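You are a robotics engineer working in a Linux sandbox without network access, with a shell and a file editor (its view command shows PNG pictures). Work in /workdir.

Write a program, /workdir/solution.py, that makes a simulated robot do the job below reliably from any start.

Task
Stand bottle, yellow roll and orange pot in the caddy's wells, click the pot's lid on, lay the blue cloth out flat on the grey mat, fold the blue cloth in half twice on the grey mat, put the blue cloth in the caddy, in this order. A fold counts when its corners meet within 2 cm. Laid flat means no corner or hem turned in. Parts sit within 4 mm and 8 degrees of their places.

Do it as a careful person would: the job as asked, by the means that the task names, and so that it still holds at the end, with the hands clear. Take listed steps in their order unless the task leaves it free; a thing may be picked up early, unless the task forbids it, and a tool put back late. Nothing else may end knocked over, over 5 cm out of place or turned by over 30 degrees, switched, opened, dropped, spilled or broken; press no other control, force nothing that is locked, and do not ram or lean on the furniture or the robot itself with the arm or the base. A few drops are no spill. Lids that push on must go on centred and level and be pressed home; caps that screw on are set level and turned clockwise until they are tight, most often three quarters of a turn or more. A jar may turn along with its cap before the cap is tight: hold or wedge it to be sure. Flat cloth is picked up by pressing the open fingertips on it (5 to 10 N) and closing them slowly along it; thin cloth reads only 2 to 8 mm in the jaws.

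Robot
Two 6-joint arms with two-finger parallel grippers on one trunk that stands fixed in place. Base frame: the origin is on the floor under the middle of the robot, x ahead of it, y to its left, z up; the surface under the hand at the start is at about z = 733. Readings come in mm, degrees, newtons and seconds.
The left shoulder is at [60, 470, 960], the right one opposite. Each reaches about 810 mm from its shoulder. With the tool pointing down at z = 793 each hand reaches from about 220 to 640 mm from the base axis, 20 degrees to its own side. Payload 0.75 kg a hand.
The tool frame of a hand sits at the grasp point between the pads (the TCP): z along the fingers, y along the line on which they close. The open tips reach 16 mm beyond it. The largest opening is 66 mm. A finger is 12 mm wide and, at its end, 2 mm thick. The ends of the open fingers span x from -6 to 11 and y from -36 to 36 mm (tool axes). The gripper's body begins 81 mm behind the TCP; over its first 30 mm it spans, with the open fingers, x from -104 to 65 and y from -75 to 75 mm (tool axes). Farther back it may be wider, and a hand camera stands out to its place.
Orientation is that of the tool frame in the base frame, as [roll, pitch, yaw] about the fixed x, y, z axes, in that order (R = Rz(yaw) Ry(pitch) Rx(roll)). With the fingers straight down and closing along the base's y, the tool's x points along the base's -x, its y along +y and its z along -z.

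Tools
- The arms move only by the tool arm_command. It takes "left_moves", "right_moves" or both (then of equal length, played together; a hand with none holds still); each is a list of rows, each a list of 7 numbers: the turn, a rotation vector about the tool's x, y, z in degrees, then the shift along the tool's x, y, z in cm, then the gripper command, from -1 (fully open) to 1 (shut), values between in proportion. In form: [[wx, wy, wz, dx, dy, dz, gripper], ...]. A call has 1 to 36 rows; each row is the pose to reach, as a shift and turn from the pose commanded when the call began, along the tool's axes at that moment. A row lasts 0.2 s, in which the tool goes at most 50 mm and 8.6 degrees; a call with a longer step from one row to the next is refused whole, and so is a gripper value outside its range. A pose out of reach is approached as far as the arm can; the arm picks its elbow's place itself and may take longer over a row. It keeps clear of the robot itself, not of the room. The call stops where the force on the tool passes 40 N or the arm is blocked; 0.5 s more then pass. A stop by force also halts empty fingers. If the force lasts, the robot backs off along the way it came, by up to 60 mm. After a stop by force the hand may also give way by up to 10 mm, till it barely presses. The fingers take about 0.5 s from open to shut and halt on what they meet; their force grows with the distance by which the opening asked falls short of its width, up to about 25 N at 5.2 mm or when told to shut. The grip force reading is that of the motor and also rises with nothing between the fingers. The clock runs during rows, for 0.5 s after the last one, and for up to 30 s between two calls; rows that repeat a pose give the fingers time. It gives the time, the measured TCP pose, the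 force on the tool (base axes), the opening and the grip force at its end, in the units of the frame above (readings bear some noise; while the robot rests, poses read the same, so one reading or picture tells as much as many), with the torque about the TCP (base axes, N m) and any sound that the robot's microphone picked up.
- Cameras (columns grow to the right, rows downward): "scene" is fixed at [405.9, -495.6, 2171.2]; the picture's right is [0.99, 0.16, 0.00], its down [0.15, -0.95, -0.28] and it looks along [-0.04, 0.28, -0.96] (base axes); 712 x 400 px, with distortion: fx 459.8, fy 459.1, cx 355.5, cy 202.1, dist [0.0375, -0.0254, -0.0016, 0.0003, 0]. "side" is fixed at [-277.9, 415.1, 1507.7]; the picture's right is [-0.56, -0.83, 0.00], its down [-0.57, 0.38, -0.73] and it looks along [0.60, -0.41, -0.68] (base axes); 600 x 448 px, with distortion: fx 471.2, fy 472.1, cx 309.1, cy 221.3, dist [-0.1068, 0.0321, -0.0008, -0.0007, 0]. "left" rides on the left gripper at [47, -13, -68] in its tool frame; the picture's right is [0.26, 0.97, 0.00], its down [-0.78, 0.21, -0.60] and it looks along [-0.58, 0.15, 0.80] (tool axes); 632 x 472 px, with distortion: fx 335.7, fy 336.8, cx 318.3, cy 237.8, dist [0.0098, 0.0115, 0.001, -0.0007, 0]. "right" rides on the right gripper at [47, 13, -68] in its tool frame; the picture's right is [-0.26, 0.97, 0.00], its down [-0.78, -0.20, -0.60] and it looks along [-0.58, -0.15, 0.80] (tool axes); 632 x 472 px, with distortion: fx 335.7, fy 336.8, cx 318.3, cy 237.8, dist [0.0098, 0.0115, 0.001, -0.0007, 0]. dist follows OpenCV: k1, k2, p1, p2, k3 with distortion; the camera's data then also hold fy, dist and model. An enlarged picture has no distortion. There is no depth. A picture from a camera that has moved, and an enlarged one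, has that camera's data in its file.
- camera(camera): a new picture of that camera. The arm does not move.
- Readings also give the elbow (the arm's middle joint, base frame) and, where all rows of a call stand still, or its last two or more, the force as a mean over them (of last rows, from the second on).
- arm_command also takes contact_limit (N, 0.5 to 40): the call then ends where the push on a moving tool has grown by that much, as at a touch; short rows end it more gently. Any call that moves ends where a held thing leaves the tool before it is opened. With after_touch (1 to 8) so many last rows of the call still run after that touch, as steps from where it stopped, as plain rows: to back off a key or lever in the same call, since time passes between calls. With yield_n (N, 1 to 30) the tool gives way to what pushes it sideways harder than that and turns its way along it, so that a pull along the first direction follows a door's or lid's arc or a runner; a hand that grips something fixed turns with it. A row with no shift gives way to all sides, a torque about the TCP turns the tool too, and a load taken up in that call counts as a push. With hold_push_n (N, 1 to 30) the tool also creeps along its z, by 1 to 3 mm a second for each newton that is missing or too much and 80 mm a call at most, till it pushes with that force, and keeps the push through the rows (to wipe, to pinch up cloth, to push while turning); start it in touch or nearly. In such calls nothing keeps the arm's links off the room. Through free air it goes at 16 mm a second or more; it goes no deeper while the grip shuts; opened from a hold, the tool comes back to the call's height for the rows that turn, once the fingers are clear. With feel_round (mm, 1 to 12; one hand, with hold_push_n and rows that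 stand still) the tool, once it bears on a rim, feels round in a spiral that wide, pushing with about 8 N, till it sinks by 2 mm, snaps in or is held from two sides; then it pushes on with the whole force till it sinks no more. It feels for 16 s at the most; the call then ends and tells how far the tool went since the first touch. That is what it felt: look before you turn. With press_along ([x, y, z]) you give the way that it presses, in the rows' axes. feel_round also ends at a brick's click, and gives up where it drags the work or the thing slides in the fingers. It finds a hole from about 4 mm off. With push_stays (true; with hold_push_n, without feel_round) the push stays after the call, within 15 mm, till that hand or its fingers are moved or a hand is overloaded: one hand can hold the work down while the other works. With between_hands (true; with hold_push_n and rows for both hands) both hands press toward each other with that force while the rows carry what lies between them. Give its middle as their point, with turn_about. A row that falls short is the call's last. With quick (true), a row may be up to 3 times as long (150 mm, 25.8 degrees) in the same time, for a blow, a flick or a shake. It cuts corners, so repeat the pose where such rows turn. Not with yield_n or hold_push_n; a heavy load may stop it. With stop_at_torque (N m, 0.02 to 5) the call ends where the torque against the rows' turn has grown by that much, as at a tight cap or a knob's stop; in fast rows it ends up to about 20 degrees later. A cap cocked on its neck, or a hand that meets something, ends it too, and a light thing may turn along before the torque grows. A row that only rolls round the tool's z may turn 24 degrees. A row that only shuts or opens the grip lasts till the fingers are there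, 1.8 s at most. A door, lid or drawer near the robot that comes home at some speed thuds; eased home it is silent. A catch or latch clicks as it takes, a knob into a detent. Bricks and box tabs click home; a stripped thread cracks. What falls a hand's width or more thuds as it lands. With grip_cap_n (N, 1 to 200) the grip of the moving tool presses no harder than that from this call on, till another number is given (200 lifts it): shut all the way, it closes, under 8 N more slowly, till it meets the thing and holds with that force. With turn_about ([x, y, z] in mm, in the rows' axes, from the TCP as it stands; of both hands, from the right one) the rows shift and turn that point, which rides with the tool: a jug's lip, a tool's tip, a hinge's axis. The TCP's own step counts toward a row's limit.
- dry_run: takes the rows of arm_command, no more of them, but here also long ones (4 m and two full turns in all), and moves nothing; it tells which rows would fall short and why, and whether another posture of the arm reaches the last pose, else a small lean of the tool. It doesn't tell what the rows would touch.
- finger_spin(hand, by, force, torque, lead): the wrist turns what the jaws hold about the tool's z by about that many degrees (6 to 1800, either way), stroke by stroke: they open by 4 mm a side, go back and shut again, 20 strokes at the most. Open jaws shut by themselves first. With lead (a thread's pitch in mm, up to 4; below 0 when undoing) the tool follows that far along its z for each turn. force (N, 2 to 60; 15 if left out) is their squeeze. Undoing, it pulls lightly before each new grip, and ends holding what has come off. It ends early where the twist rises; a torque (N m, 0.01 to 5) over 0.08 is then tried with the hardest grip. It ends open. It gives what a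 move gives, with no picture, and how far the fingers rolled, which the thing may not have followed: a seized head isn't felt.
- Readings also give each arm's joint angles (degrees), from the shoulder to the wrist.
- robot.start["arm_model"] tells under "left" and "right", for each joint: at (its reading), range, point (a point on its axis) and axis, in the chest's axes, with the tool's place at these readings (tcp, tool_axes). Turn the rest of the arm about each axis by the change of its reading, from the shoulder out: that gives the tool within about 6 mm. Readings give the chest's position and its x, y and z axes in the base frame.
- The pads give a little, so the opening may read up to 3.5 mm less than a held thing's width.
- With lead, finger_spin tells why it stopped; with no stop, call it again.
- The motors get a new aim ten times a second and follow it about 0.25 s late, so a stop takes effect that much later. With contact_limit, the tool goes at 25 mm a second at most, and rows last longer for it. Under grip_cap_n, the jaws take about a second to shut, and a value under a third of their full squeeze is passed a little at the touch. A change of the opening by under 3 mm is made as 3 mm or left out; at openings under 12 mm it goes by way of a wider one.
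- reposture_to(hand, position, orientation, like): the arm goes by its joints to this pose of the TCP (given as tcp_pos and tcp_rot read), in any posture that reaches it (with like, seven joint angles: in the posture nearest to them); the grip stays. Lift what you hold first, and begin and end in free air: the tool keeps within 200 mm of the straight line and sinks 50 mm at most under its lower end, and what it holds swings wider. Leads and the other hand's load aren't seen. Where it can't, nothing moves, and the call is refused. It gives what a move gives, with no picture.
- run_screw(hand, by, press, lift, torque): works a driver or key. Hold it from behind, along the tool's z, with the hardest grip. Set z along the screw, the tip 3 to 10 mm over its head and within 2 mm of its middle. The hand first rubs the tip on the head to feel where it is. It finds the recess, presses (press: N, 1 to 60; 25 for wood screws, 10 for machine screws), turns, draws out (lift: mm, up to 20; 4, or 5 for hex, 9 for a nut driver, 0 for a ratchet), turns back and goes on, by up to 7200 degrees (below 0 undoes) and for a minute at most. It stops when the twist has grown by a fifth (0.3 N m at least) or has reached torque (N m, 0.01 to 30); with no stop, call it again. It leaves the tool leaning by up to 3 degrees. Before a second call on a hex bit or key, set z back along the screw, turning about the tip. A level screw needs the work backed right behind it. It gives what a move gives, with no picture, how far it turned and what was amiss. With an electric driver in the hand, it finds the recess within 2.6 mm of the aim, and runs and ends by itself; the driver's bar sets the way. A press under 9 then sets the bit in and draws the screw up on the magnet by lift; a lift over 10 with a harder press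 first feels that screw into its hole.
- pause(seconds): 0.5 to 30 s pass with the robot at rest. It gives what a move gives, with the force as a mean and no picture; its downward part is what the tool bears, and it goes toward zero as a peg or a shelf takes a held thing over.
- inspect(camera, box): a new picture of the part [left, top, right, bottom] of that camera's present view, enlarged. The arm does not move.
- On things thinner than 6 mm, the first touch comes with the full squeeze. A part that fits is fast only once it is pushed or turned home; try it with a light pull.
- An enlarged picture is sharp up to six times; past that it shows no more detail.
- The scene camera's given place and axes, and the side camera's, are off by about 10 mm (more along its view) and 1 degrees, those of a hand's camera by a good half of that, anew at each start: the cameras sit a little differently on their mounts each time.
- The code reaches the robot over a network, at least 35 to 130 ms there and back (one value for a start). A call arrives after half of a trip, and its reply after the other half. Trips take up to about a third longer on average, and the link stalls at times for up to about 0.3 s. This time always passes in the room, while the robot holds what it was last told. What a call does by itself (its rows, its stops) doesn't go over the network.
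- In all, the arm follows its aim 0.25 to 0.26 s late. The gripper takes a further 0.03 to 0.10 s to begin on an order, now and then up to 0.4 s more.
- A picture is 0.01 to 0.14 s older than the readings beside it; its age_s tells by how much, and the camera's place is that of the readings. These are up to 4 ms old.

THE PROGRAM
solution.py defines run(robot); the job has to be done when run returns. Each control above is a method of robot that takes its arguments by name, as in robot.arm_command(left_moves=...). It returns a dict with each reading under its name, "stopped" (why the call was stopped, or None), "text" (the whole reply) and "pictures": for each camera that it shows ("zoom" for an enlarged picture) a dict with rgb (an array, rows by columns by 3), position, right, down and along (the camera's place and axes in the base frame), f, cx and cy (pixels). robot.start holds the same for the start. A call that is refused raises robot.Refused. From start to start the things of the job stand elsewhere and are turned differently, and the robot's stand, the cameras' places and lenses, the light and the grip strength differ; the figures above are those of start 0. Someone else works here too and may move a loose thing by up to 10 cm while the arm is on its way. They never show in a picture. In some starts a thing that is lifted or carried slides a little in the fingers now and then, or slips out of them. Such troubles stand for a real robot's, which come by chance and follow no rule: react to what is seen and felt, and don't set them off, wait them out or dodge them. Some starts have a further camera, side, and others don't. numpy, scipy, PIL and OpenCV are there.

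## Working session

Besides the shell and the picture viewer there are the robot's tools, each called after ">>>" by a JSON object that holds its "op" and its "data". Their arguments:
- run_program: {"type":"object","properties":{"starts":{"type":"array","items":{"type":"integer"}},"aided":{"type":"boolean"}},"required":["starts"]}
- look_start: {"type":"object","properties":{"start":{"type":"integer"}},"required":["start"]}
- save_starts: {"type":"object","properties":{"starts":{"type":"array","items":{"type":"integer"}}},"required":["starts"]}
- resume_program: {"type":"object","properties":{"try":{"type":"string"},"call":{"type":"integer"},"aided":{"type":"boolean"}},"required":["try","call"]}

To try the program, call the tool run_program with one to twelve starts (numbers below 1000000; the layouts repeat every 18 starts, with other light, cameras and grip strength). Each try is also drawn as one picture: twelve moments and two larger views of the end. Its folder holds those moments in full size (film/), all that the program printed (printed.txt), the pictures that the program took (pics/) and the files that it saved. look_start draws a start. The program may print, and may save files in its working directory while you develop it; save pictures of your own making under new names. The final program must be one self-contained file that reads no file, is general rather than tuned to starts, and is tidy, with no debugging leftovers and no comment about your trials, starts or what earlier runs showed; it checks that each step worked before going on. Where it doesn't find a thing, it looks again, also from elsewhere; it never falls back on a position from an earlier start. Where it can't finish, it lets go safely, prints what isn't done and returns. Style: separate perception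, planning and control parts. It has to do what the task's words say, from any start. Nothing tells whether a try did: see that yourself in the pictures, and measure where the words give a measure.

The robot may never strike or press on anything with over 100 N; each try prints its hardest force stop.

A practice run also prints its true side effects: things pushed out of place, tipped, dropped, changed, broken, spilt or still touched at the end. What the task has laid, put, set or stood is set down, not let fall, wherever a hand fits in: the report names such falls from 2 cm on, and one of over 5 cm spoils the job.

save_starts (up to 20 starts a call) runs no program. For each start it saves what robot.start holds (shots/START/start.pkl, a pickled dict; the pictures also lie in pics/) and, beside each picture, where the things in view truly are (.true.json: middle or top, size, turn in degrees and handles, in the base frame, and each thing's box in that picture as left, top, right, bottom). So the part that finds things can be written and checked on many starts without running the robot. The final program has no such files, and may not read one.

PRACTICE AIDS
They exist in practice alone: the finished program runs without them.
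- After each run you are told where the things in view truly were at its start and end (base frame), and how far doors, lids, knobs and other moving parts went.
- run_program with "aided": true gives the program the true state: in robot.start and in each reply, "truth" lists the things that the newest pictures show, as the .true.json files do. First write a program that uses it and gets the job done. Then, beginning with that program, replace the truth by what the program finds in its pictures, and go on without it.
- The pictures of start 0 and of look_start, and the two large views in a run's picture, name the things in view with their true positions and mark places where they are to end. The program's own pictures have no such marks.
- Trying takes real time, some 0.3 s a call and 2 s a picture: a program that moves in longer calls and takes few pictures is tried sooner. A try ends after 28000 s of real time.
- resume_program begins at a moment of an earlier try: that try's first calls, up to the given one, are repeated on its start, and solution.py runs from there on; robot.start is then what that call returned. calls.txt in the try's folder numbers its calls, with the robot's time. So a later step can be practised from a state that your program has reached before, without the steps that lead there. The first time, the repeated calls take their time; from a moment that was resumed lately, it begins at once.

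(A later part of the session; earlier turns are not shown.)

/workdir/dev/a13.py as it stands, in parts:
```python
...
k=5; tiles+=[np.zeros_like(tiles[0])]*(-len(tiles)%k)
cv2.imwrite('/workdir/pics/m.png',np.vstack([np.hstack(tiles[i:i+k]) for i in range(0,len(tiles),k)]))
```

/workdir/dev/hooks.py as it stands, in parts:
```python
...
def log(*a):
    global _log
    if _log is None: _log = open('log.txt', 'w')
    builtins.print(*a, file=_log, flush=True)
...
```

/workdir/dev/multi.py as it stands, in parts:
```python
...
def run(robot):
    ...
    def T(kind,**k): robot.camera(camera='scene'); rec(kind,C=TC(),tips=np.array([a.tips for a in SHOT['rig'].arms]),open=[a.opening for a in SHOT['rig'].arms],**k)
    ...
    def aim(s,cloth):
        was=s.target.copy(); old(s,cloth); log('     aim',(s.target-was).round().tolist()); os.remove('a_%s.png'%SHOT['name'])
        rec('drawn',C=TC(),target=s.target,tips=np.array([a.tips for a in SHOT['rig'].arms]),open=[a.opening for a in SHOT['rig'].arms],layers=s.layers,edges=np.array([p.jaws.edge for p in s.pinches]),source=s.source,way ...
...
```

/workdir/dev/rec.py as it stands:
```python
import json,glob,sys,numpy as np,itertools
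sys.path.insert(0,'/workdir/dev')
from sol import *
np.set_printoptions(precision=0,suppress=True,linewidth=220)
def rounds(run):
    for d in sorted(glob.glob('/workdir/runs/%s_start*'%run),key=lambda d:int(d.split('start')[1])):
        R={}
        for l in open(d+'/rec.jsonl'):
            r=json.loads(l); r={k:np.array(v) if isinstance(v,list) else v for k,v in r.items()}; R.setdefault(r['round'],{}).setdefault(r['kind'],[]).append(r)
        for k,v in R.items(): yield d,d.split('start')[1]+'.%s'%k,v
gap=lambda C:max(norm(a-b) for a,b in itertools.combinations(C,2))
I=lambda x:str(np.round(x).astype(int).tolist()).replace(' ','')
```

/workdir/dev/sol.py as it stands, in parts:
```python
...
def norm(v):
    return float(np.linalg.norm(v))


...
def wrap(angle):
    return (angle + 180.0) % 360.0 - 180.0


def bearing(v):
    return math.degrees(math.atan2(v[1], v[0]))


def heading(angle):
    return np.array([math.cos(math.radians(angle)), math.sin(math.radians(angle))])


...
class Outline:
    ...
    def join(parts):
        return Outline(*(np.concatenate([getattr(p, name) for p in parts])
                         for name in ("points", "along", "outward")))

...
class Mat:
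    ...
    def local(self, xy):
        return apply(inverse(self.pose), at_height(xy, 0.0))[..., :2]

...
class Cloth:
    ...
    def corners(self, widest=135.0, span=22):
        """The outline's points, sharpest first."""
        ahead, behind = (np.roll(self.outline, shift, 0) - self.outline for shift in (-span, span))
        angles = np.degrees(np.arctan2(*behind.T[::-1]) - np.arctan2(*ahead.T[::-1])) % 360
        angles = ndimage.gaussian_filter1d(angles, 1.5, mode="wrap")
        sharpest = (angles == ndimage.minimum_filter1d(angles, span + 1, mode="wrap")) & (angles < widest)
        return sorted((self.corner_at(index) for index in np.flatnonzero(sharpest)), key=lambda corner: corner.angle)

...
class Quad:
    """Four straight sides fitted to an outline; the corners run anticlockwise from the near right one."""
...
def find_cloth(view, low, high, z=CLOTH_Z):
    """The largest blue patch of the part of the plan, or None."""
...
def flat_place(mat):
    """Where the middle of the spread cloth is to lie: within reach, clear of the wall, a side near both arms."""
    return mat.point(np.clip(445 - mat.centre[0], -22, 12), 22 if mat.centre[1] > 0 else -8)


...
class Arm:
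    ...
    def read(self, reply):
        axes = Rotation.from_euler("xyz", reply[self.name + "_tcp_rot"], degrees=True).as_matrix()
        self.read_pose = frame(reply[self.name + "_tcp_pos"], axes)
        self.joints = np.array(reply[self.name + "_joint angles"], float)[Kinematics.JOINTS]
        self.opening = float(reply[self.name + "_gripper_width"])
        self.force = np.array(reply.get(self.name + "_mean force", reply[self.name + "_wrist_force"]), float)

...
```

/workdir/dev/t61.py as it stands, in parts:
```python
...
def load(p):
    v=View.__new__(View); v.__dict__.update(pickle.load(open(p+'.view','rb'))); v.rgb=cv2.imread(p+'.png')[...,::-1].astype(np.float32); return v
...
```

```bash
cd /workdir/dev && cat > a16.py <<'EOF'
from rec import *
# tow's effect on the corner offsets in the cloth's own frame
for d,n,R in rounds(sys.argv[1]):
    if 'stowed' not in R: continue
    t=R['turned'][0]; C=t['C']; far=np.argsort(-C[:,0]); lo=far[:2]; up=far[2:]
    F=R['flat'][0]['C']; base=np.argsort(-F[:,0])[:2]
    o=sorted(lo,key=lambda k:k not in base)+sorted(up,key=lambda k:k in base)
    out=n
    for kind in ('fold2','wad','in','stowed'):
        r=R[kind][-1]; C=r['C']; m=C.mean(0)[:2]
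        if 'quad' in r:
            q=r['quad']; k=np.linalg.norm(q-m,axis=1).argmin(); way=bearing(q[k]-q[(k+2)%4])-45
        elif kind=='in': way=None
        if kind=='in':
            q=R['stowed'][-1]['quad']; k=np.linalg.norm(q-R['stowed'][-1]['C'].mean(0)[:2],axis=1).argmin(); way=bearing(q[k]-q[(k+2)%4])-45
        Rm=np.array([[*heading(way),0],[*heading(way+90),0],[0,0,1]])
        out+=' | %s g%.0f/%.0f'%(I((C[o]-C[o[0]])[1:]@Rm.T),gap(C),gap(C[:,:2]))
    print(out, 'open',R['wad'][-1]['open'][1],[w['stayed'] for w in R['wad']],'shoved' if 'shoved' in R else '')
EOF
python3 a16.py 124
```

```text
90.0 | [[6,-16,-4],[0,-15,1],[-6,-9,1]] g17/17 | [[8,-15,-4],[2,-13,1],[-4,-8,0]] g18/17 | [[5,-20,-4],[2,-19,1],[-4,-11,1]] g21/21 | [[5,-20,-4],[2,-17,1],[-3,-11,0]] g21/21 open 3.4 [True] 
90.1 | [[-3,16,5],[0,-8,7],[-13,-8,8]] g27/27 | [[-4,17,5],[1,-7,7],[-12,-9,7]] g27/27 | [[-4,0,7],[3,-29,7],[-11,-28,7]] g31/31 | [[-4,0,6],[4,-30,6],[-10,-28,7]] g31/31 open 3.4 [True] 
91.0 | [[1,-15,0],[3,-14,2],[-9,-9,1]] g15/15 | [[5,-14,1],[7,-12,3],[-7,-11,1]] g15/15 | [[0,-19,2],[1,-19,3],[-13,-8,1]] g20/19 | [[0,-19,1],[1,-19,3],[-13,-8,1]] g19/19 open 3.2 [True] shoved
91.1 | [[6,-5,7],[0,-6,7],[-8,-2,6]] g14/14 | [[8,0,6],[4,-5,6],[-5,-7,6]] g15/15 | [[5,-6,10],[-2,-8,10],[-17,-2,6]] g22/22 | [[5,-6,10],[-2,-8,10],[-17,-2,6]] g22/22 open 4.0 [True] shoved
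93.0 | [[2,-6,0],[2,-5,2],[-8,-5,6]] g12/10 | [[2,-5,0],[2,-4,1],[-7,-4,6]] g12/10 | [[2,-4,0],[1,-5,2],[-8,-4,7]] g12/9 | [[2,-4,0],[1,-5,2],[-8,-4,6]] g11/9 open 2.7 [True] 
95.1 | [[0,-5,2],[3,-8,3],[-8,-8,10]] g15/11 | [[-1,-5,2],[2,-9,3],[-10,-8,9]] g16/13 | [[3,-10,2],[5,-16,2],[-6,-13,8]] g17/17 | [[3,-9,1],[5,-16,2],[-6,-12,7]] g17/17 open 2.9 [True] 
95.2 | [[7,-9,2],[13,-6,4],[7,-9,12]] g16/14 | [[7,-9,2],[14,-6,4],[8,-9,12]] g17/15 | [[8,-16,0],[11,-17,1],[6,-18,8]] g21/20 | [[8,-15,-1],[11,-16,1],[6,-18,8]] g21/20 open 4.2 [True] 
96.0 | [[3,-8,3],[23,0,0],[13,5,10]] g23/23 | [[3,-8,3],[22,0,0],[12,5,10]] g22/22 | [[2,-4,-1],[20,-2,-10],[10,-5,-4]] g22/20 | [[3,-3,-1],[21,-1,-10],[12,-4,-3]] g23/21 open 2.7 [True] 
96.1 | [[2,-12,1],[12,2,28],[0,-13,5]] g32/19 | [[1,-12,1],[13,1,28],[0,-13,5]] g33/19 | [[5,-10,0],[38,14,5],[11,5,1]] g41/40 | [[5,-9,0],[37,15,6],[12,6,1]] g41/40 open 3.0 [True] 
97.1 | [[6,-6,2],[-1,0,1],[-9,2,1]] g17/17 | [[5,-7,3],[0,0,2],[-8,2,2]] g16/16 | [[4,-6,1],[0,-1,1],[-13,1,1]] g19/19 | [[4,-6,1],[0,0,2],[-12,1,2]] g18/18 open 3.0 [True] 
98.0 | [[6,-5,3],[11,-12,1],[-7,0,12]] g24/22 | [[7,-4,3],[11,-11,2],[-6,1,11]] g23/21 | [[7,-9,5],[11,-14,4],[-3,2,6]] g21/21 | [[7,-8,4],[11,-13,4],[-3,3,6]] g21/21 open 3.1 [True] 
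98.1 | [[6,-6,1],[10,-16,2],[-12,-15,9]] g23/22 | [[6,-6,0],[9,-16,1],[-13,-14,9]] g24/23 | [[4,-5,3],[5,-12,2],[-13,-5,10]] g20/19 | [[6,-5,4],[9,-9,2],[-9,-3,10]] g20/19 open 2.4 [True] 
98.2 | [[6,-11,-1],[6,-7,0],[-9,-4,0]] g17/17 | [[6,-11,-1],[6,-7,1],[-9,-4,1]] g17/17 | [[6,-11,-1],[6,-11,1],[-8,-8,0]] g14/14 | [[8,-10,0],[7,-10,1],[-5,-6,1]] g14/14 open 2.8 [True] 
99.0 | [[3,-7,1],[1,-3,2],[-6,3,7]] g15/13 | [[7,-4,0],[3,0,1],[-6,1,7]] g16/14 | [[4,-7,0],[3,-1,1],[-8,9,8]] g21/20 | [[5,-6,0],[4,0,1],[-7,9,8]] g20/19 open 3.3 [True] shoved
99.1 | [[9,-12,4],[26,-10,2],[7,-11,8]] g28/28 | [[14,-5,4],[27,7,2],[12,-4,7]] g28/28 | [[6,-9,5],[21,-6,5],[1,-5,9]] g22/22 | [[6,-9,5],[21,-7,4],[2,-6,8]] g22/22 open 3.0 [True] shoved
101.0 | [[1,-3,2],[3,-10,2],[-4,-4,5]] g10/10 | [[0,-3,2],[3,-9,2],[-4,-3,4]] g9/9 | [[2,-6,2],[3,-16,1],[1,-8,4]] g17/17 | [[2,-5,1],[3,-12,1],[2,-4,3]] g13/13 open 4.4 [True] 
101.1 | [[7,-12,3],[8,-8,5],[0,-13,9]] g16/13 | [[8,-11,3],[9,-7,5],[1,-12,10]] g16/13 | [[6,-12,3],[6,-5,4],[0,-5,9]] g14/13 | [[5,-12,3],[6,-5,4],[0,-5,9]] g13/13 open 3.3 [True] 
101.2 | [[8,-7,0],[9,2,-2],[-3,8,9]] g21/19 | [[8,-6,0],[9,3,-2],[-4,9,9]] g21/19 | [[8,-5,1],[7,6,-2],[-5,10,9]] g21/20 | [[8,-5,1],[6,5,-2],[-5,8,9]] g20/19 open 3.7 [True] 
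104.0 | [[4,-11,2],[4,-7,3],[-10,0,6]] g18/18 | [[5,-11,2],[5,-7,2],[-8,2,4]] g18/18 | [[3,-10,1],[3,-5,3],[-9,3,6]] g19/18 | [[3,-9,1],[4,-4,3],[-9,3,6]] g18/18 open 3.6 [True] shoved
105.1 | [[2,-9,6],[1,-4,7],[-9,3,10]] g17/16 | [[4,-9,6],[2,-5,6],[-10,1,9]] g17/17 | [[4,-9,4],[1,-5,4],[-10,8,8]] g22/22 | [[3,-7,4],[0,-5,4],[-11,10,7]] g22/22 open 3.2 [True] shoved
```

```bash
cd /workdir/dev && cat > a17.py <<'EOF'
from rec import *
# the two-layer pinch: openings and what the two near corners did
for run in sys.argv[1:]:
  for d,n,R in rounds(run):
    if 'check' not in R: continue
    t=R['turned'][0]; C=t['C']; near=np.argsort(C[:,0])[:2]; F=R['flat'][0]['C']; base=np.argsort(-F[:,0])[:2]; o=sorted(near,key=lambda k:k in base)
    out=n
    for c in R['check']: out+=' | %s op%.1f sh%.2f %s'%(c['view'],c['open'][0],c['share'],I(c['C'][o]-c['tips'][0]))
    for c in R['drawn']:
        if c['layers']==2: out+=' | drawn op%.1f %s'%(c['open'][0],I(c['C'][o]-c['tips'][0]))
    print(out, 'gap %.0f'%gap(R['fold2'][0]['C']) if 'fold2' in R else '')
EOF
python3 a17.py 124; grep -A14 "RESULT turned" ../runs/124_start97/log.txt | cut -c1-200 | head -60
```

```text
90.0 | p_585 op1.9 sh0.00 [[1,7,3],[1,12,1]] | drawn op1.9 [[0,10,1],[0,14,-1]] gap 17
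90.1 | p_861 op1.9 sh0.02 [[0,9,10],[1,11,0]] | drawn op1.9 [[0,9,9],[-1,11,-1]] gap 27
91.0 | p_545 op1.8 sh1.00 [[2,5,6],[-36,8,-23]] | p_558 op1.8 sh0.15 [[1,-5,5],[1,3,4]] | drawn op1.8 [[2,-5,5],[2,3,4]] gap 15
91.1 | p_783 op2.2 sh0.00 [[3,6,7],[5,13,-3]] | drawn op2.2 [[4,6,7],[4,13,-3]] gap 14
93.0 | p_581 op2.7 sh0.00 [[1,10,15],[1,5,-1]] | drawn op2.7 [[2,11,15],[1,5,-1]] gap 12
95.1 | p_740 op2.2 sh0.00 [[1,13,7],[0,14,3]] | drawn op2.2 [[2,13,7],[1,14,2]] gap 15
95.2 | p_999 op2.2 sh0.00 [[3,12,12],[2,3,-2]] | drawn op2.2 [[4,12,13],[1,3,-2]] gap 16
96.0 | p_582 op1.9 sh0.00 [[4,24,9],[2,20,7]] | drawn op1.9 [[10,24,9],[2,20,6]] gap 23
96.1 | p_903 op1.9 sh0.15 [[2,8,11],[1,2,9]] | drawn op1.9 [[4,9,10],[2,3,8]] gap 32
97.0 | p_665 op1.9 sh1.00 [[5,19,-3],[-29,19,-21]] | p_690 op1.9 sh0.00 [[1,26,0],[0,19,4]] 
97.1 | p_853 op1.9 sh0.00 [[-1,16,4],[-4,15,-2]] | drawn op1.9 [[4,17,2],[-2,14,-4]] gap 17
97.2 | p_1125 op1.9 sh0.93 [[-10,2,-10],[-40,8,-23]] | p_1137 op1.9 sh0.85 [[0,9,9],[-22,10,-24]] 
98.0 | p_609 op2.4 sh0.00 [[0,4,14],[0,4,-1]] | drawn op2.4 [[2,4,13],[1,4,-2]] gap 24
98.1 | p_832 op1.8 sh0.00 [[0,2,8],[0,7,9]] | drawn op1.8 [[2,3,8],[2,7,8]] gap 23
98.2 | p_1190 op2.8 sh0.00 [[-1,8,15],[-1,9,3]] | drawn op2.8 [[2,10,14],[1,13,6]] gap 17
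99.0 | p_528 op2.1 sh0.04 [[3,16,6],[1,17,2]] | drawn op2.1 [[3,17,6],[1,18,2]] gap 15
99.1 | p_773 op2.1 sh0.00 [[2,13,8],[2,14,-10]] | drawn op2.1 [[3,14,8],[2,14,-10]] gap 28
99.2 | p_1043 op2.1 sh1.00 [[1,11,12],[-35,20,-30]] | p_1063 op1.8 sh0.00 [[8,17,1],[3,8,3]] | drawn op1.8 [[18,13,-6],[3,9,3]] gap 158
101.0 | p_592 op1.9 sh1.00 [[3,10,13],[-35,20,-24]] | p_603 op1.9 sh1.00 [[4,8,-1],[-34,20,-26]] | p_614 op2.6 sh0.19 [[3,9,12],[2,6,3]] | drawn op2.6 [[4,10,10],[3,7,2]] gap 10
101.1 | p_904 op2.2 sh0.01 [[4,13,14],[3,13,5]] | drawn op2.2 [[4,14,12],[2,14,3]] gap 16
101.2 | p_1252 op1.5 sh0.97 [[6,14,12],[-29,37,-31]] | p_1263 op2.2 sh0.00 [[7,17,21],[-1,22,7]] | drawn op2.2 [[9,17,20],[0,23,5]] gap 21
104.0 | p_611 op2.2 sh0.00 [[3,6,11],[3,12,3]] | drawn op2.2 [[2,6,10],[2,12,3]] gap 18
105.0 | p_567 op2.2 sh0.00 [[3,13,14],[2,8,9]] | drawn op2.2 [[4,13,14],[3,8,9]] gap 62
105.1 | p_899 op1.8 sh0.04 [[5,11,4],[-2,13,-10]] | drawn op1.8 [[5,10,3],[5,17,-1]] gap 17
RESULT turned 10 judged True
   [text] 662 ['stopped in row 8 (right hand): the held thing left the tool; the commanded pose is now the measured one']
     .cloth_share 1.00
     .cloth_share 0.00
     .pinch l y87 l-8 -> 40.0 r y-92 l-20 -> 40.0
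LOOK 698 0.49 spread 0.49 diam 323 len [296. 146. 276. 143.] skew 7 blunt [ 3.3  0.4  3.  -1.5] wav 4.8 c [-11. -24.] gaps [282. 277.   7.   7. 282. 277.] [[609, 68, 734], [327, 75, 742], [332, 79, 74
saved heap1 at call 698 real 1429
LOOK 701 0.49 spread 0.49 diam 323
     .plan tip 1 [0. 1.] stalled 0
     .pinch l y-55 l4 -> 2.2
LOOK 716 0.37 spread 0.35 diam 294
     .plan tip 1 [0. 1.] stalled 0
     .pinch l y-104 l0 -> 1.9
LOOK 734 0.53 spread 0.53 diam 378
     .plan slant 2 [1. 0.] stalled 0
--
RESULT turned 9 judged True
     .cloth_share 0.00
     .pinch l y89 l-8 -> 1.9 r y-90 l-20 -> 2.2
LOOK 857 0.36 spread 0.19 diam 182 len [115. 144. 114. 148.] skew 2 blunt [1.  2.5 5.4 0.4] wav 1.8 c [-63. -40.] gaps [242. 247.   9.   9. 240. 245.] [[260, 68, 870], [463, 58, 740], [469, 52, 741], 
     aim [[2.0, -10.0], [1.0, -10.0]]
     ._follow 860 [[-1.5, 5.25], [3.5, 0.0]] [0. 0.]
     ._follow 863 [[1.5, 0.0], [6.0, 0.0]] [0. 0.]
LOOK 881 0.27 spread 0.26 diam 208 len [149. 148. 154. 150.] skew 2 blunt [0.8 2.2 7.5 1.9] wav 1.9 c [-79. -41.] gaps [ 9. 17.  8.  9.  1.  9.] [[453, 62, 739], [462, 61, 738], [468, 55, 740], [461, 
RESULT fold2 17 judged True
saved folded1 at call 881 real 1928
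     .plan_route 17 [ 397.  -16. -131.]
     .plan_route 10 [ 496.  -55. -131.]
TOW True lean 0 got {'left': 55.9, 'right': 3.0}
LOOK 905 0.26 spread 0.26 diam 203 len [144. 148. 154. 145.] skew 4 blunt [3.3 2.1 6.6 1.1] wav 2.5 c [  20. -407.] gaps [13. 18. 12.  7.  2.  7.] [[527, -292, 740], [539, -289, 738], [545, -293, 739]
RESULT stow 18 True overhang -9
--
RESULT turned 11 judged True
   [text] 1113 ['stopped in row 4 (left hand): the held thing left the tool; the commanded pose is now the measured one']
     .cloth_share 0.93
     .cloth_share 0.85
     .pinch l y88 l-8 -> 40.0 r y-91 l-20 -> 40.3
LOOK 1145 0.49 spread 0.48 diam 315 len [274. 146. 292. 145.] skew 8 blunt [ 0.6  1.5  0.3 15. ] wav 7.1 c [-31. -27.] gaps [277. 288.   1.  13. 277. 288.] [[582, 79, 735], [305, 57, 736], [295, 48, 7
1148 The caddy is packed
END 1148 2777
```

```bash
cd /workdir && cat montage.py | head -20; cat > dev/a18.py <<'EOF'
# a18.py RUN START FIRST LAST : plan pictures of a spread with what was done
import sys,re,cv2,numpy as np
d='/workdir/runs/%s_start%s/'%tuple(sys.argv[1:3]); a,b=map(int,sys.argv[3:5]); T=[]; L=open(d+'log.txt').read().splitlines()
for i,l in enumerate(L):
    if l.startswith('LOOK') and a<=int(l.split()[1])<=b:
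        n=l.split()[1]; im=cv2.imread(d+'a_%s.png'%n)
        if im is None: continue
        nx=L[i+1].strip()[:34]; print(l[5:125],'|',nx)
        im=cv2.resize(im,(int(im.shape[1]*400/im.shape[0]),400),interpolation=cv2.INTER_AREA)[:,-400:]; im=np.pad(im,((0,0),(400-im.shape[1],0),(0,0)))
        cv2.putText(im,n+nx[5:],(3,392),0,.55,(0,0,255),2); T.append(im)
k=4; T+=[0*T[0]]*(-len(T)%k); cv2.imwrite('/workdir/pics/m.png',np.vstack([np.hstack(T[i:i+k]) for i in range(0,len(T),k)]))
EOF
python3 dev/a18.py 124 104 730 971
```

```text
import sys,cv2,numpy as np
def montage(paths,out,cols=3,w=None,labels=True):
    ims=[cv2.imread(p) if isinstance(p,str) else p for p in paths]
    if w: ims=[cv2.resize(im,(w,int(im.shape[0]*w/im.shape[1])),interpolation=cv2.INTER_AREA) for im in ims]
    H=max(i.shape[0] for i in ims);W=max(i.shape[1] for i in ims)
    rows=(len(ims)+cols-1)//cols
    g=np.zeros((rows*H,cols*W,3),np.uint8)
    for k,im in enumerate(ims):
        r,c=divmod(k,cols); im=im.copy()
        if labels and isinstance(paths[k],str): cv2.putText(im,paths[k].split('/')[-1][:-4],(3,14),0,0.5,(0,0,255),1,cv2.LINE_AA)
        g[r*H:r*H+im.shape[0],c*W:c*W+im.shape[1]]=im
    cv2.imwrite(out,g)
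if __name__=='__main__':
    montage(sys.argv[4:],sys.argv[1],int(sys.argv[2]),int(sys.argv[3]) or None)
743 0.94 spread 0.95 diam 401 len [285. 289. 282. 293.] skew 3 blunt [ 5.6  6.9  6.8 22.9] wav 6.5 c [ 4. 40.] | .plan_combing right 24
755 0.94 spread 0.95 diam 400 len [283. 287. 283. 294.] skew 3 blunt [ 5.8  7.8  6.4 23.8] wav 6.6 c [ 4. 41.] | .plan_combing left -36
765 0.95 spread 0.96 diam 406 len [283. 289. 290. 293.] skew 3 blunt [ 5.6  6.5  4.9 23.9] wav 6.0 c [ 5. 40.] | .plan_combing left 0
775 0.97 spread 0.98 diam 408 len [291. 288. 290. 293.] skew 3 blunt [ 5.5 -1.2  4.6 18.5] wav 4.5 c [ 5. 45.] | .plan side 2 [ 1. -0.] stalled 0
793 0.95 spread 0.96 diam 402 len [284. 289. 281. 293.] skew 1 blunt [ 0.6  5.1 19.5  4.2] wav 5.7 c [-16.  50.] | .plan_combing left -8
807 0.96 spread 0.97 diam 403 len [284. 284. 281. 293.] skew 2 blunt [0.7 4.4 3.9 3.9] wav 4.9 c [-16.  49.] | .plan side 2 [ 1. -0.] stalled 1
823 0.94 spread 0.95 diam 404 len [288. 284. 278. 296.] skew 2 blunt [ 2.1  2.6 -0.8 30.6] wav 14.3 c [-11.  32.] | .plan_combing left 0
834 0.94 spread 0.96 diam 405 len [288. 285. 282. 294.] skew 2 blunt [ 2.   2.8 -0.9 31.3] wav 14.0 c [-12.  32.] | .plan side 2 [ 1. -0.] stalled 2
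852 0.95 spread 0.96 diam 400 len [290. 287. 278. 291.] skew 2 blunt [ 0.8  5.8 35.  -0.1] wav 16.1 c [ 6. 50.] | .plan side 2 [ 1. -0.] stalled 3
870 0.9 spread 0.91 diam 391 len [280. 294. 263. 279.] skew 5 blunt [ 6.8  3.5 36.6 -0.8] wav 16.8 c [-9. 48.] | .plan side 2 [ 1. -0.] stalled 3
890 0.93 spread 0.93 diam 404 len [273. 282. 278. 298.] skew 2 blunt [ 1.4  6.9 -3.4 33.9] wav 15.2 c [-5. 18.] | .plan_combing right -28
902 0.94 spread 0.94 diam 404 len [287. 276. 278. 296.] skew 3 blunt [ 1.3  5.2 -3.6 33.1] wav 14.7 c [-2. 19.] | .plan_combing left 0
914 0.93 spread 0.94 diam 404 len [287. 279. 278. 291.] skew 2 blunt [ 0.9  4.9 -2.4 33.9] wav 14.8 c [-3. 19.] | .plan side 2 [ 1. -0.] stalled 4
933 0.94 spread 0.95 diam 400 len [274. 285. 283. 285.] skew 3 blunt [ 6.6  0.4 33.  -2.8] wav 13.5 c [-25.  48.] | .plan_combing right 0
945 0.94 spread 0.95 diam 400 len [275. 285. 285. 286.] skew 4 blunt [ 5.   0.6 33.5 -1.7] wav 13.9 c [-25.  48.] | .plan_combing left 8
957 0.94 spread 0.95 diam 400 len [273. 285. 284. 286.] skew 4 blunt [ 4.1  0.6 32.6 -2.1] wav 13.0 c [-25.  48.] | .plan side 2 [ 1. -0.] stalled 5
```

View /workdir/pics/m.png

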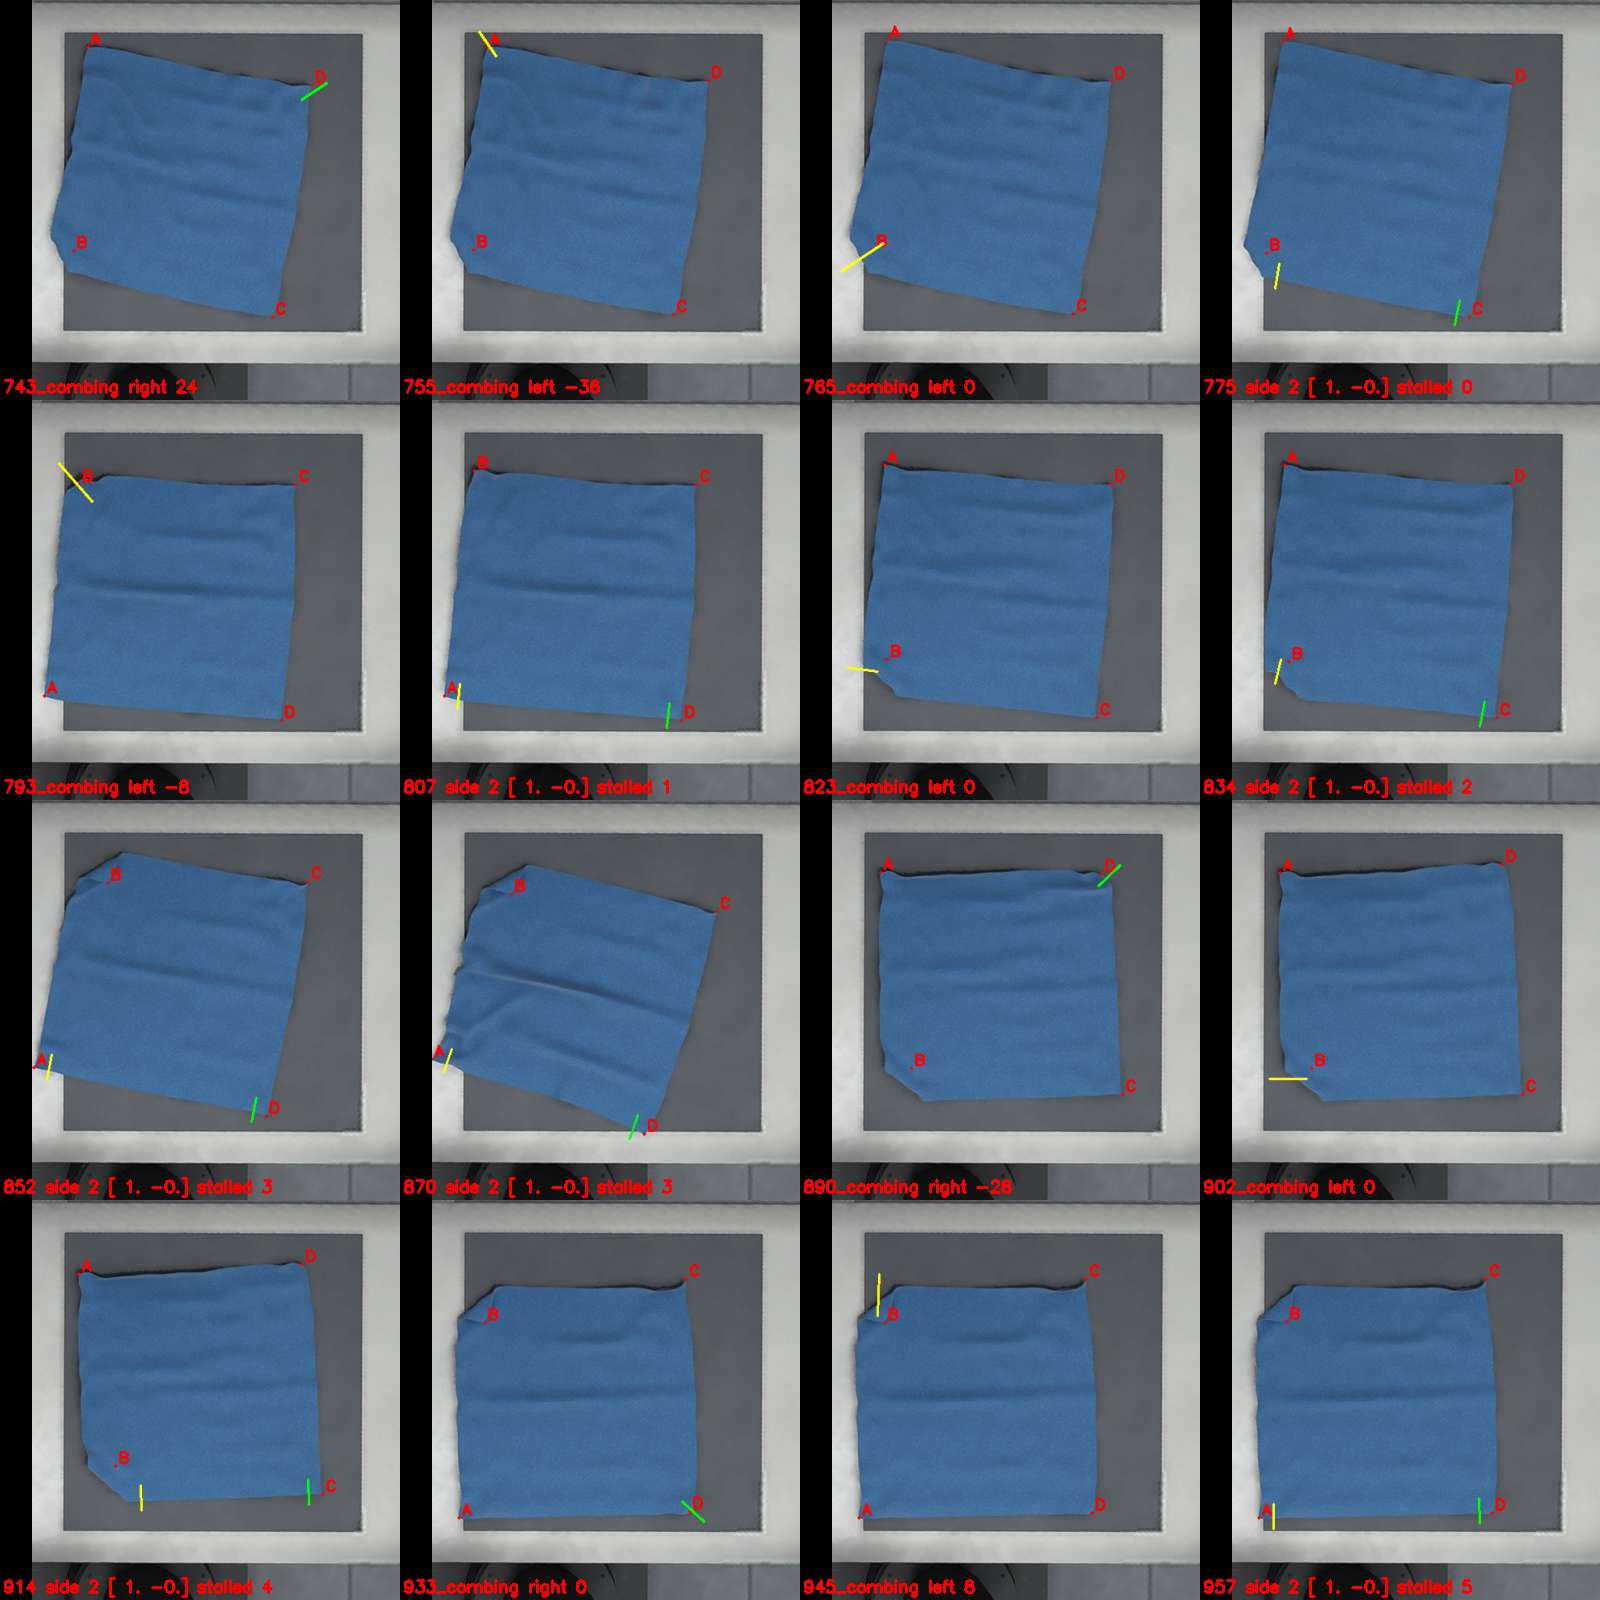

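```bash
cd /workdir/dev && cat t61.py | head -12; cat > a19.py <<'EOF'
# all nearly flat looks: what came before, where it lay, why it was not accepted
from rec import *
from t61 import load
import re,pickle
for run in sys.argv[1:]:
  for d in sorted(glob.glob('/workdir/runs/%s_start*'%run),key=lambda d:int(d.split('start')[1])):
    L=open(d+'/log.txt').read().splitlines(); mat=Mat(*pickle.load(open(d+'/heap0.pkl','rb'))['more']['mat']); last=''; out=[]
    for i,l in enumerate(L):
        l=l.strip()
        if l.startswith('.plan_comb'): last='C'
        elif l.startswith('.plan '): last={'side':'S+' if '[1' in l or '[ 1' in l else 'S-'}.get(l.split()[1],'o')
        elif l.startswith('.pinch') and re.search(r'-> (3\d|4\d|9)\.',l): last+='x'
        elif 'LOST' in l: last+='!'
        elif l.startswith('saved flat'): out.append('OK\n     ')
        elif l.startswith('LOOK') and 'gaps' not in l and float(l.split()[4])>.93:
            v=load(d+'/v_'+l.split()[1]); c=find_cloth(v,mat.centre-260,mat.centre+260); q=Quad(c)
            rot=wrap(bearing(q.corners[1]+q.corners[2]-q.corners[0]-q.corners[3])); off=np.abs(mat.local(c.outline)).max()-185
            why=('L%.0f'%q.lengths.min())*int(q.lengths.min()<286)+('k%.0f'%q.skew)*int(q.skew>4.5)+''.join('b%d=%.0f'%(k,b) for k,b in enumerate(q.blunt) if b>6)+('w%.0f'%q.waviness)*int(q.waviness>6)+('M%.0f'%off)*int(off>0)
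            out.append('%s%s'%(last,'' if last=='C' else '%sr%.0f'%(I(q.corners.mean(0)-flat_place(mat)),rot))+':'+why)
    print(d.split('start')[1],' '.join(out))
EOF
python3 a19.py 124 119
```

```text
import pickle,sys
from sol import *
def load(p):
    v=View.__new__(View); v.__dict__.update(pickle.load(open(p+'.view','rb'))); v.rgb=cv2.imread(p+'.png')[...,::-1].astype(np.float32); return v
if __name__=='__main__':
  ims=[]
  for n in (655,690):
    v=load('/workdir/runs/116_start40/p_%d'%n); im=np.ascontiguousarray(v.rgb[...,::-1]).astype(np.uint8)
    for a in range(-20,61,10):
        for b in range(-50,51,10):
            P=apply(plan_pose((403.4,-265.),90.4,735),np.array([[a,b,0.]])); px=v.project(P)
            cv2.circle(im,tuple(px[0].astype(int)),3 if (a,b)!=(10,30) else 6,(0,255,0) if v.shows(px)[0] else (0,0,255),-1)Traceback (most recent call last):
  File "/workdir/dev/a19.py", line 16, in <module>
    v=load(d+'/v_'+l.split()[1]); c=find_cloth(v,mat.centre-260,mat.centre+260); q=Quad(c)
                                    ~~~~~~~~~~^^^^^^^^^^^^^^^^^^^^^^^^^^^^^^^^^
  File "/workdir/dev/sol.py", line 1035, in find_cloth
    plan, grid = plan_image(view, cloth_field(view), low, high, 1.0, z)
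                                  ~~~~~~~~~~~^^^^^^
  File "/workdir/dev/sol.py", line 1004, in cloth_field
    image = balanced(view)
  File "/workdir/dev/sol.py", line 435, in balanced
    if "balanced" not in view.fields:
                         ^^^^^^^^^^^
AttributeError: 'View' object has no attribute 'fields'
```

```bash
cd /workdir/dev && sed -i "s/astype(np.float32); return v/astype(np.float32); v.fields={}; return v/" t61.py && cat ../src/22_colour.py && sed -n 1,176p ../src/20_views.py | grep -n "def \|class " && python3 a19.py 124 119
```

```text
# =============================================================================
# Perception: colours
# =============================================================================

# Hue, the hue's tolerance, and the saturation that counts in full.
TINTS = {"orange": (22, 17, 0.5), "yellow": (49, 17, 0.5), "green": (145, 55, 0.3), "blue": (210, 32, 0.45)}


def balanced(view):
    """The picture scaled so that its bright, nearly neutral surfaces are white (1, 1, 1)."""
    if "balanced" not in view.fields:
        pixels = view.rgb[::4, ::4].reshape(-1, 3)
        top, low = pixels.max(1), pixels.min(1)
        neutral = pixels[(top - low < 0.22 * top) & (top < 252) & (top > 45)]
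        if len(neutral) < 100:
            neutral = np.full((1, 3), 200.0)
        level = neutral.mean(1)
        bright = neutral[level >= np.percentile(level, 60)]
        cast = np.median(bright / bright.mean(1, keepdims=True), 0)
        smooth = cv2.GaussianBlur(view.rgb, (0, 0), 0.7)
        view.fields["balanced"] = (smooth / (cast * np.percentile(pixels.mean(1), 97))).astype(np.float32)
    return view.fields["balanced"]


def coloured(view):
    image = balanced(view)
    return image.max(2) - image.min(2) > 0.25 * image.max(2) + 0.03


def colour_field(view, colour):
    """An image that is higher by about 1 on things of the colour than beside them."""
    if colour not in view.fields:
        image = balanced(view)
        saturation = (image.max(2) - image.min(2)) / (image.max(2) + 0.04)
        plain = np.clip((0.42 - saturation) / 0.15, 0, 1)
        if colour == "black":
            field = -plain * np.log(image.mean(2) + 0.02) / 0.5
        elif colour == "white":
            field = (plain * np.log(image.mean(2) + 0.02) - 1.5 * (1 - plain)) / 0.4
        elif colour == "shade":
            field = -log_brightness(view) / 0.4
        else:
            hue, tolerance, full = TINTS[colour]
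            off = np.abs(wrap(cv2.cvtColor(image, cv2.COLOR_RGB2HSV)[..., 0] - hue))
            field = np.clip(2.5 - 2.5 * off / tolerance, 0, 1) * np.clip(saturation / full, 0, 1)
        view.fields[colour] = field.astype(np.float32)
    return view.fields[colour]


5:def given_pose(picture):
10:class View:
13:    def __init__(self, picture, pose=None):
24:    def eye(self):
27:    def project(self, points, pose=None):
41:    def rays(self, pixels):
47:    def on_plane(self, pixels, z):
52:    def pixel_size(self, point):
56:    def inside(self, pixels, border=1):
59:    def shows(self, pixels):
62:    def hide(self, points, margin=0.0):
73:def sample(image, pixels, order=1):
80:def plan_image(view, field, low, high, step, z, unseen=0.0):
87:class Outline:
90:    def __init__(self, points, along, outward):
94:    def line(start, end, outward, count):
101:    def polygon(corners, z, count):
107:    def arc(radius, z, start, end, count, outward=(1, 0)):
114:    def circle(centre, radius, count):
118:    def join(parts):
122:    def moved(self, pose):
126:    def only(self, keep):
130:class Matches:
133:    def __init__(self, view, field, outline, reach, least_step, pose=None, either_way=False):
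157:    def errors(self, points, pose=None):
162:def robust_fit(errors, start, prior, spread, scale):
164:    def residuals(x):
173:def log_brightness(view):
90 S+![0,-8]r2:b3=8 C: OK
      S+[-4,6]r1:L281k6b0=27b2=6 C:b0=22 C:b0=20 S+x[-19,-10]r4:L278b0=20 S+x[-29,-11]r6:L274b0=20 S+[2,-14]r-2:w6 OK
     
91 S+[8,3]r-3: OK
      S+[11,-22]r3:L284b1=6w9 C: OK
      S+[4,-44]r4:b0=10b1=44b3=15w28 C:L285b1=44b3=15w28 C:b1=44w28 S+[8,1]r1:L281b0=36w17 C:L281b0=38w18 S+[27,-25]r-1:L282b1=33w17 C:b1=33w17 S+[6,-8]r1:L279b0=34w16 C:L280b0=35w17 S+[1,-25]r1:b1=30w14 C:b1=32w15 S+[2,-2]r1:b0=35w17 C:b0=33w16 S+[0,-3]r2:b0=34w16
92 
93 S+[-1,-5]r1:b3=20w8 C: OK
      S-[6,25]r1:b3=26w8M13 C:b3=26w8M12 S+[4,13]r4:L282b0=12b2=33w13 C:L282b0=11b2=32w13 C:L282b0=11b2=34w14 S+[-3,-8]r1:L284b1=7b3=31w12 C:L283b3=32w12 C:L285b3=31w12 S+x[0,-6]r1:L280b3=25w6 S+[0,31]r-1:L282b2=31b3=7w13M17 C:L282b2=34w14M17 S+[-1,-6]r2:b1=12b3=31w11 C:L284b3=32w12
95 S+[-2,11]r1:L285 S-x[-6,1]r0:L284b0=7 C:L285 OK
      Cx[-9,-5]r-1:L280 S-[4,-4]r-1:L285 OK
      S+![-3,15]r-3:L283M8 S-x[-11,5]r-6:L271b0=8w7 C:L278M1 S-[3,-20]r-5:L286b0=9 C:L286 OK
     
96 S+[11,4]r-1:L283k5 S-[4,-3]r-0:b0=8 C: OK
      S+[6,10]r-2:L274b3=8 C:L275 S-[7,10]r2:L284 S+[1,2]r0:L286 OK
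     
97 S+[10,-15]r3:L281b1=8 C:L278 S-[2,2]r-1: OK
      S+[1,-14]r2:L283 S-[3,5]r0: OK
      S+[8,0]r0:L286 OK
     
98 S-[5,-11]r-1:L281b0=12b2=20 C:L277b2=20 C:L276b2=7w6 S-[5,-3]r0:L283b2=10 C:L281w6 S+[-4,-6]r-0:L282 OK
      S+[2,-2]r3:b2=6 OK
      S-[-2,9]r4:b3=11M2 C:M2 S-[7,6]r1:b3=8 C:b3=7w6 S+[2,10]r-4:b2=12M3 C:M3 S-[8,10]r2:L283M2 S+[-3,-10]r2:L278w6 S-[0,9]r1: OK
     
99 S+[9,1]r-1:L285 S-[5,-11]r-2: OK
      S+![5,-5]r-0: OK
      S-[-1,10]r3:M0 S-[7,6]r1: OK
     
101 S+[4,-3]r-1:L283b1=7 C:L279w7 S-[4,-16]r-5:L284w7 OK
      S+[8,5]r-3:L278 S-[11,-2]r-1:b0=7 C: OK
      S-[-2,-1]r-2:L276b0=7b2=9w8 C:L278b2=8w8 C:L278w7 C:L279w7 S-[5,-17]r-6:L283b0=11 C:L283 S+[15,-22]r6:L274b1=12 S+[14,13]r-7:L280k6b0=10b1=11M13 C:L280k6b0=7b1=10M13 S+[4,-22]r6:L282b1=9 C:L283b1=7w7 OK
     
104 S+[0,-6]r1: OK
      S+[26,18]r-10:L282b1=7b2=7b3=23w7M15 C:L283b0=6b1=8b2=6b3=24w6M16 C:L283b1=6b3=24M16 C:b3=18M24 S+[7,30]r-4:L280b2=19w8M23 C:L282M23 S+[11,10]r-6:L278b3=31w14 C:L282b3=31w14 S+[28,28]r-11:L278b1=6b2=35w16M34 C:L277b3=34w15 C:L279b3=34w15 S+[-3,26]r2:L274b0=7b2=33w14M11 C:L274b2=33w14M11 C:L273b2=32w13M10
105 S+[1,-2]r-1: C:L284 S-[8,-1]r-1: OK
      S+[7,18]r-5:L279M9 S-[10,-5]r-2: OK
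     
60 
62 S+[9,9]r-3:L280 S-[6,4]r1: OK
      S+[-1,1]r2:L286b3=11 C:w6 S-[0,18]r5:b3=7M13 C:M13 S+[7,13]r-4:k5M6 S-x[-1,9]r-7:L283b0=10M4 C:L284M4 S-[2,-4]r-0: OK
     
63 S+[9,6]r-0:L283 S-[7,11]r5:L283b3=8M7 C:M7 S+!![11,1]r-3:L285b2=10 C:b2=8 OK
      S+[4,-2]r1:b0=22b1=7 C:L285b0=14b1=7w7 C:b0=14b1=7w7 S+[15,-24]r8:b1=24 C:L282b1=8 S+[15,11]r-5:w7M8 S-[6,-23]r-5:L277k6w9 S+[20,-26]r12:L261k9b1=15w6 C:L262k10w8 S-[8,14]r3:b1=11b3=7M4 C:L285b1=8b3=7M5 C:L285b1=8M5 S+[11,20]r-4:b2=9M13 C:M13
64 S+[26,-4]r1:L283b1=8w6M1 S+[1,0]r-2:L286b1=6 OK
      S-[11,7]r2:b0=7 OK
     
67 S-[8,-1]r-2: OK
      S-[5,1]r-2:L284 S-[6,0]r-1: OK
     
70 S+[19,26]r-8:b2=14 S+[8,-6]r1:L281b1=10b2=8b3=11 C:L278b1=9b2=7b3=12w8 C:L279b1=9b2=7w8 S+[9,-3]r1:b2=14 S+[6,-9]r1:b1=9b3=11 C:b3=12 C: OK
      S-[2,13]r5:b3=8 C:L285 S-[-3,12]r4: OK
     
71 S+[15,-14]r5:L284 S-[-3,1]r1: OK
      S+[16,-11]r6:b0=8 C: OK
      S-[0,43]r4:L281b3=42w25M38 C:b3=46w29M58 S+[0,32]r-0:b2=48w30M17 C:b2=49w31M16 S+[-1,6]r0:b3=48w31 C:b3=49w31 S+x[0,13]r-3:L271b3=39w22 C:L280b3=45w25 S+[-1,-22]r4:b3=45w26 C:b3=44w25 S+[0,-8]r2:b1=7b3=36w18 C:b3=36w18 C:b3=26w15 S+[6,18]r-4:b0=7b2=17M9
72 S+[2,-15]r-0:b3=11 C: OK
      S+[13,-16]r3:L279b3=26 C:L286b3=20 S+[-1,6]r-0:L285b2=16 C: OK
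     
73 S-[2,-11]r-4:L283b0=10 C:L281b0=7w7 S-[7,1]r-2:L284b0=9 C:L283 S+[10,-12]r5:b1=13w6 C:L281w7 S-[11,-3]r0: OK
      S+[13,-1]r5:b0=14b2=14b3=10 C:b0=15b2=14b3=10 C:b0=15b2=8b3=11 C:b0=15b2=8b3=6 S+[17,-18]r6:b1=12 C: OK
     
74 S-[10,2]r0: OK
      S+[3,1]r-1:L277 S-[11,-4]r-1:L271k5 S+[11,9]r-3:L284M1 S-[4,19]r4:L283b3=10M15 C:L282b3=6M16 S+[6,15]r-4:b2=8M11 C:M12 S-[5,2]r0: OK
      S+[4,-1]r-0:b3=6 OK
     
75 S-[4,-3]r-1:L285w7 S-[0,3]r3:L276b2=13w9 C:L276b2=13w8
77 S-[6,18]r1:b3=20M3 C:b3=13M3 S+[6,23]r-4:L286b2=12b3=7M17 C:L279b3=7M16 C:L279M14 S+![-3,2]r-1:b2=10 C:L285 OK
      S+[10,13]r-3:L283M1 S-![10,0]r-1: OK
      S+[8,4]r-2:L280b2=12b3=19w6 C:L279b3=20w6 C:L279w6 S-[4,9]r3:b3=7M2 C:M2 S+[6,7]r-3:L280w8M0 S-x[4,8]r-3:L285w6M0 OK
     
```

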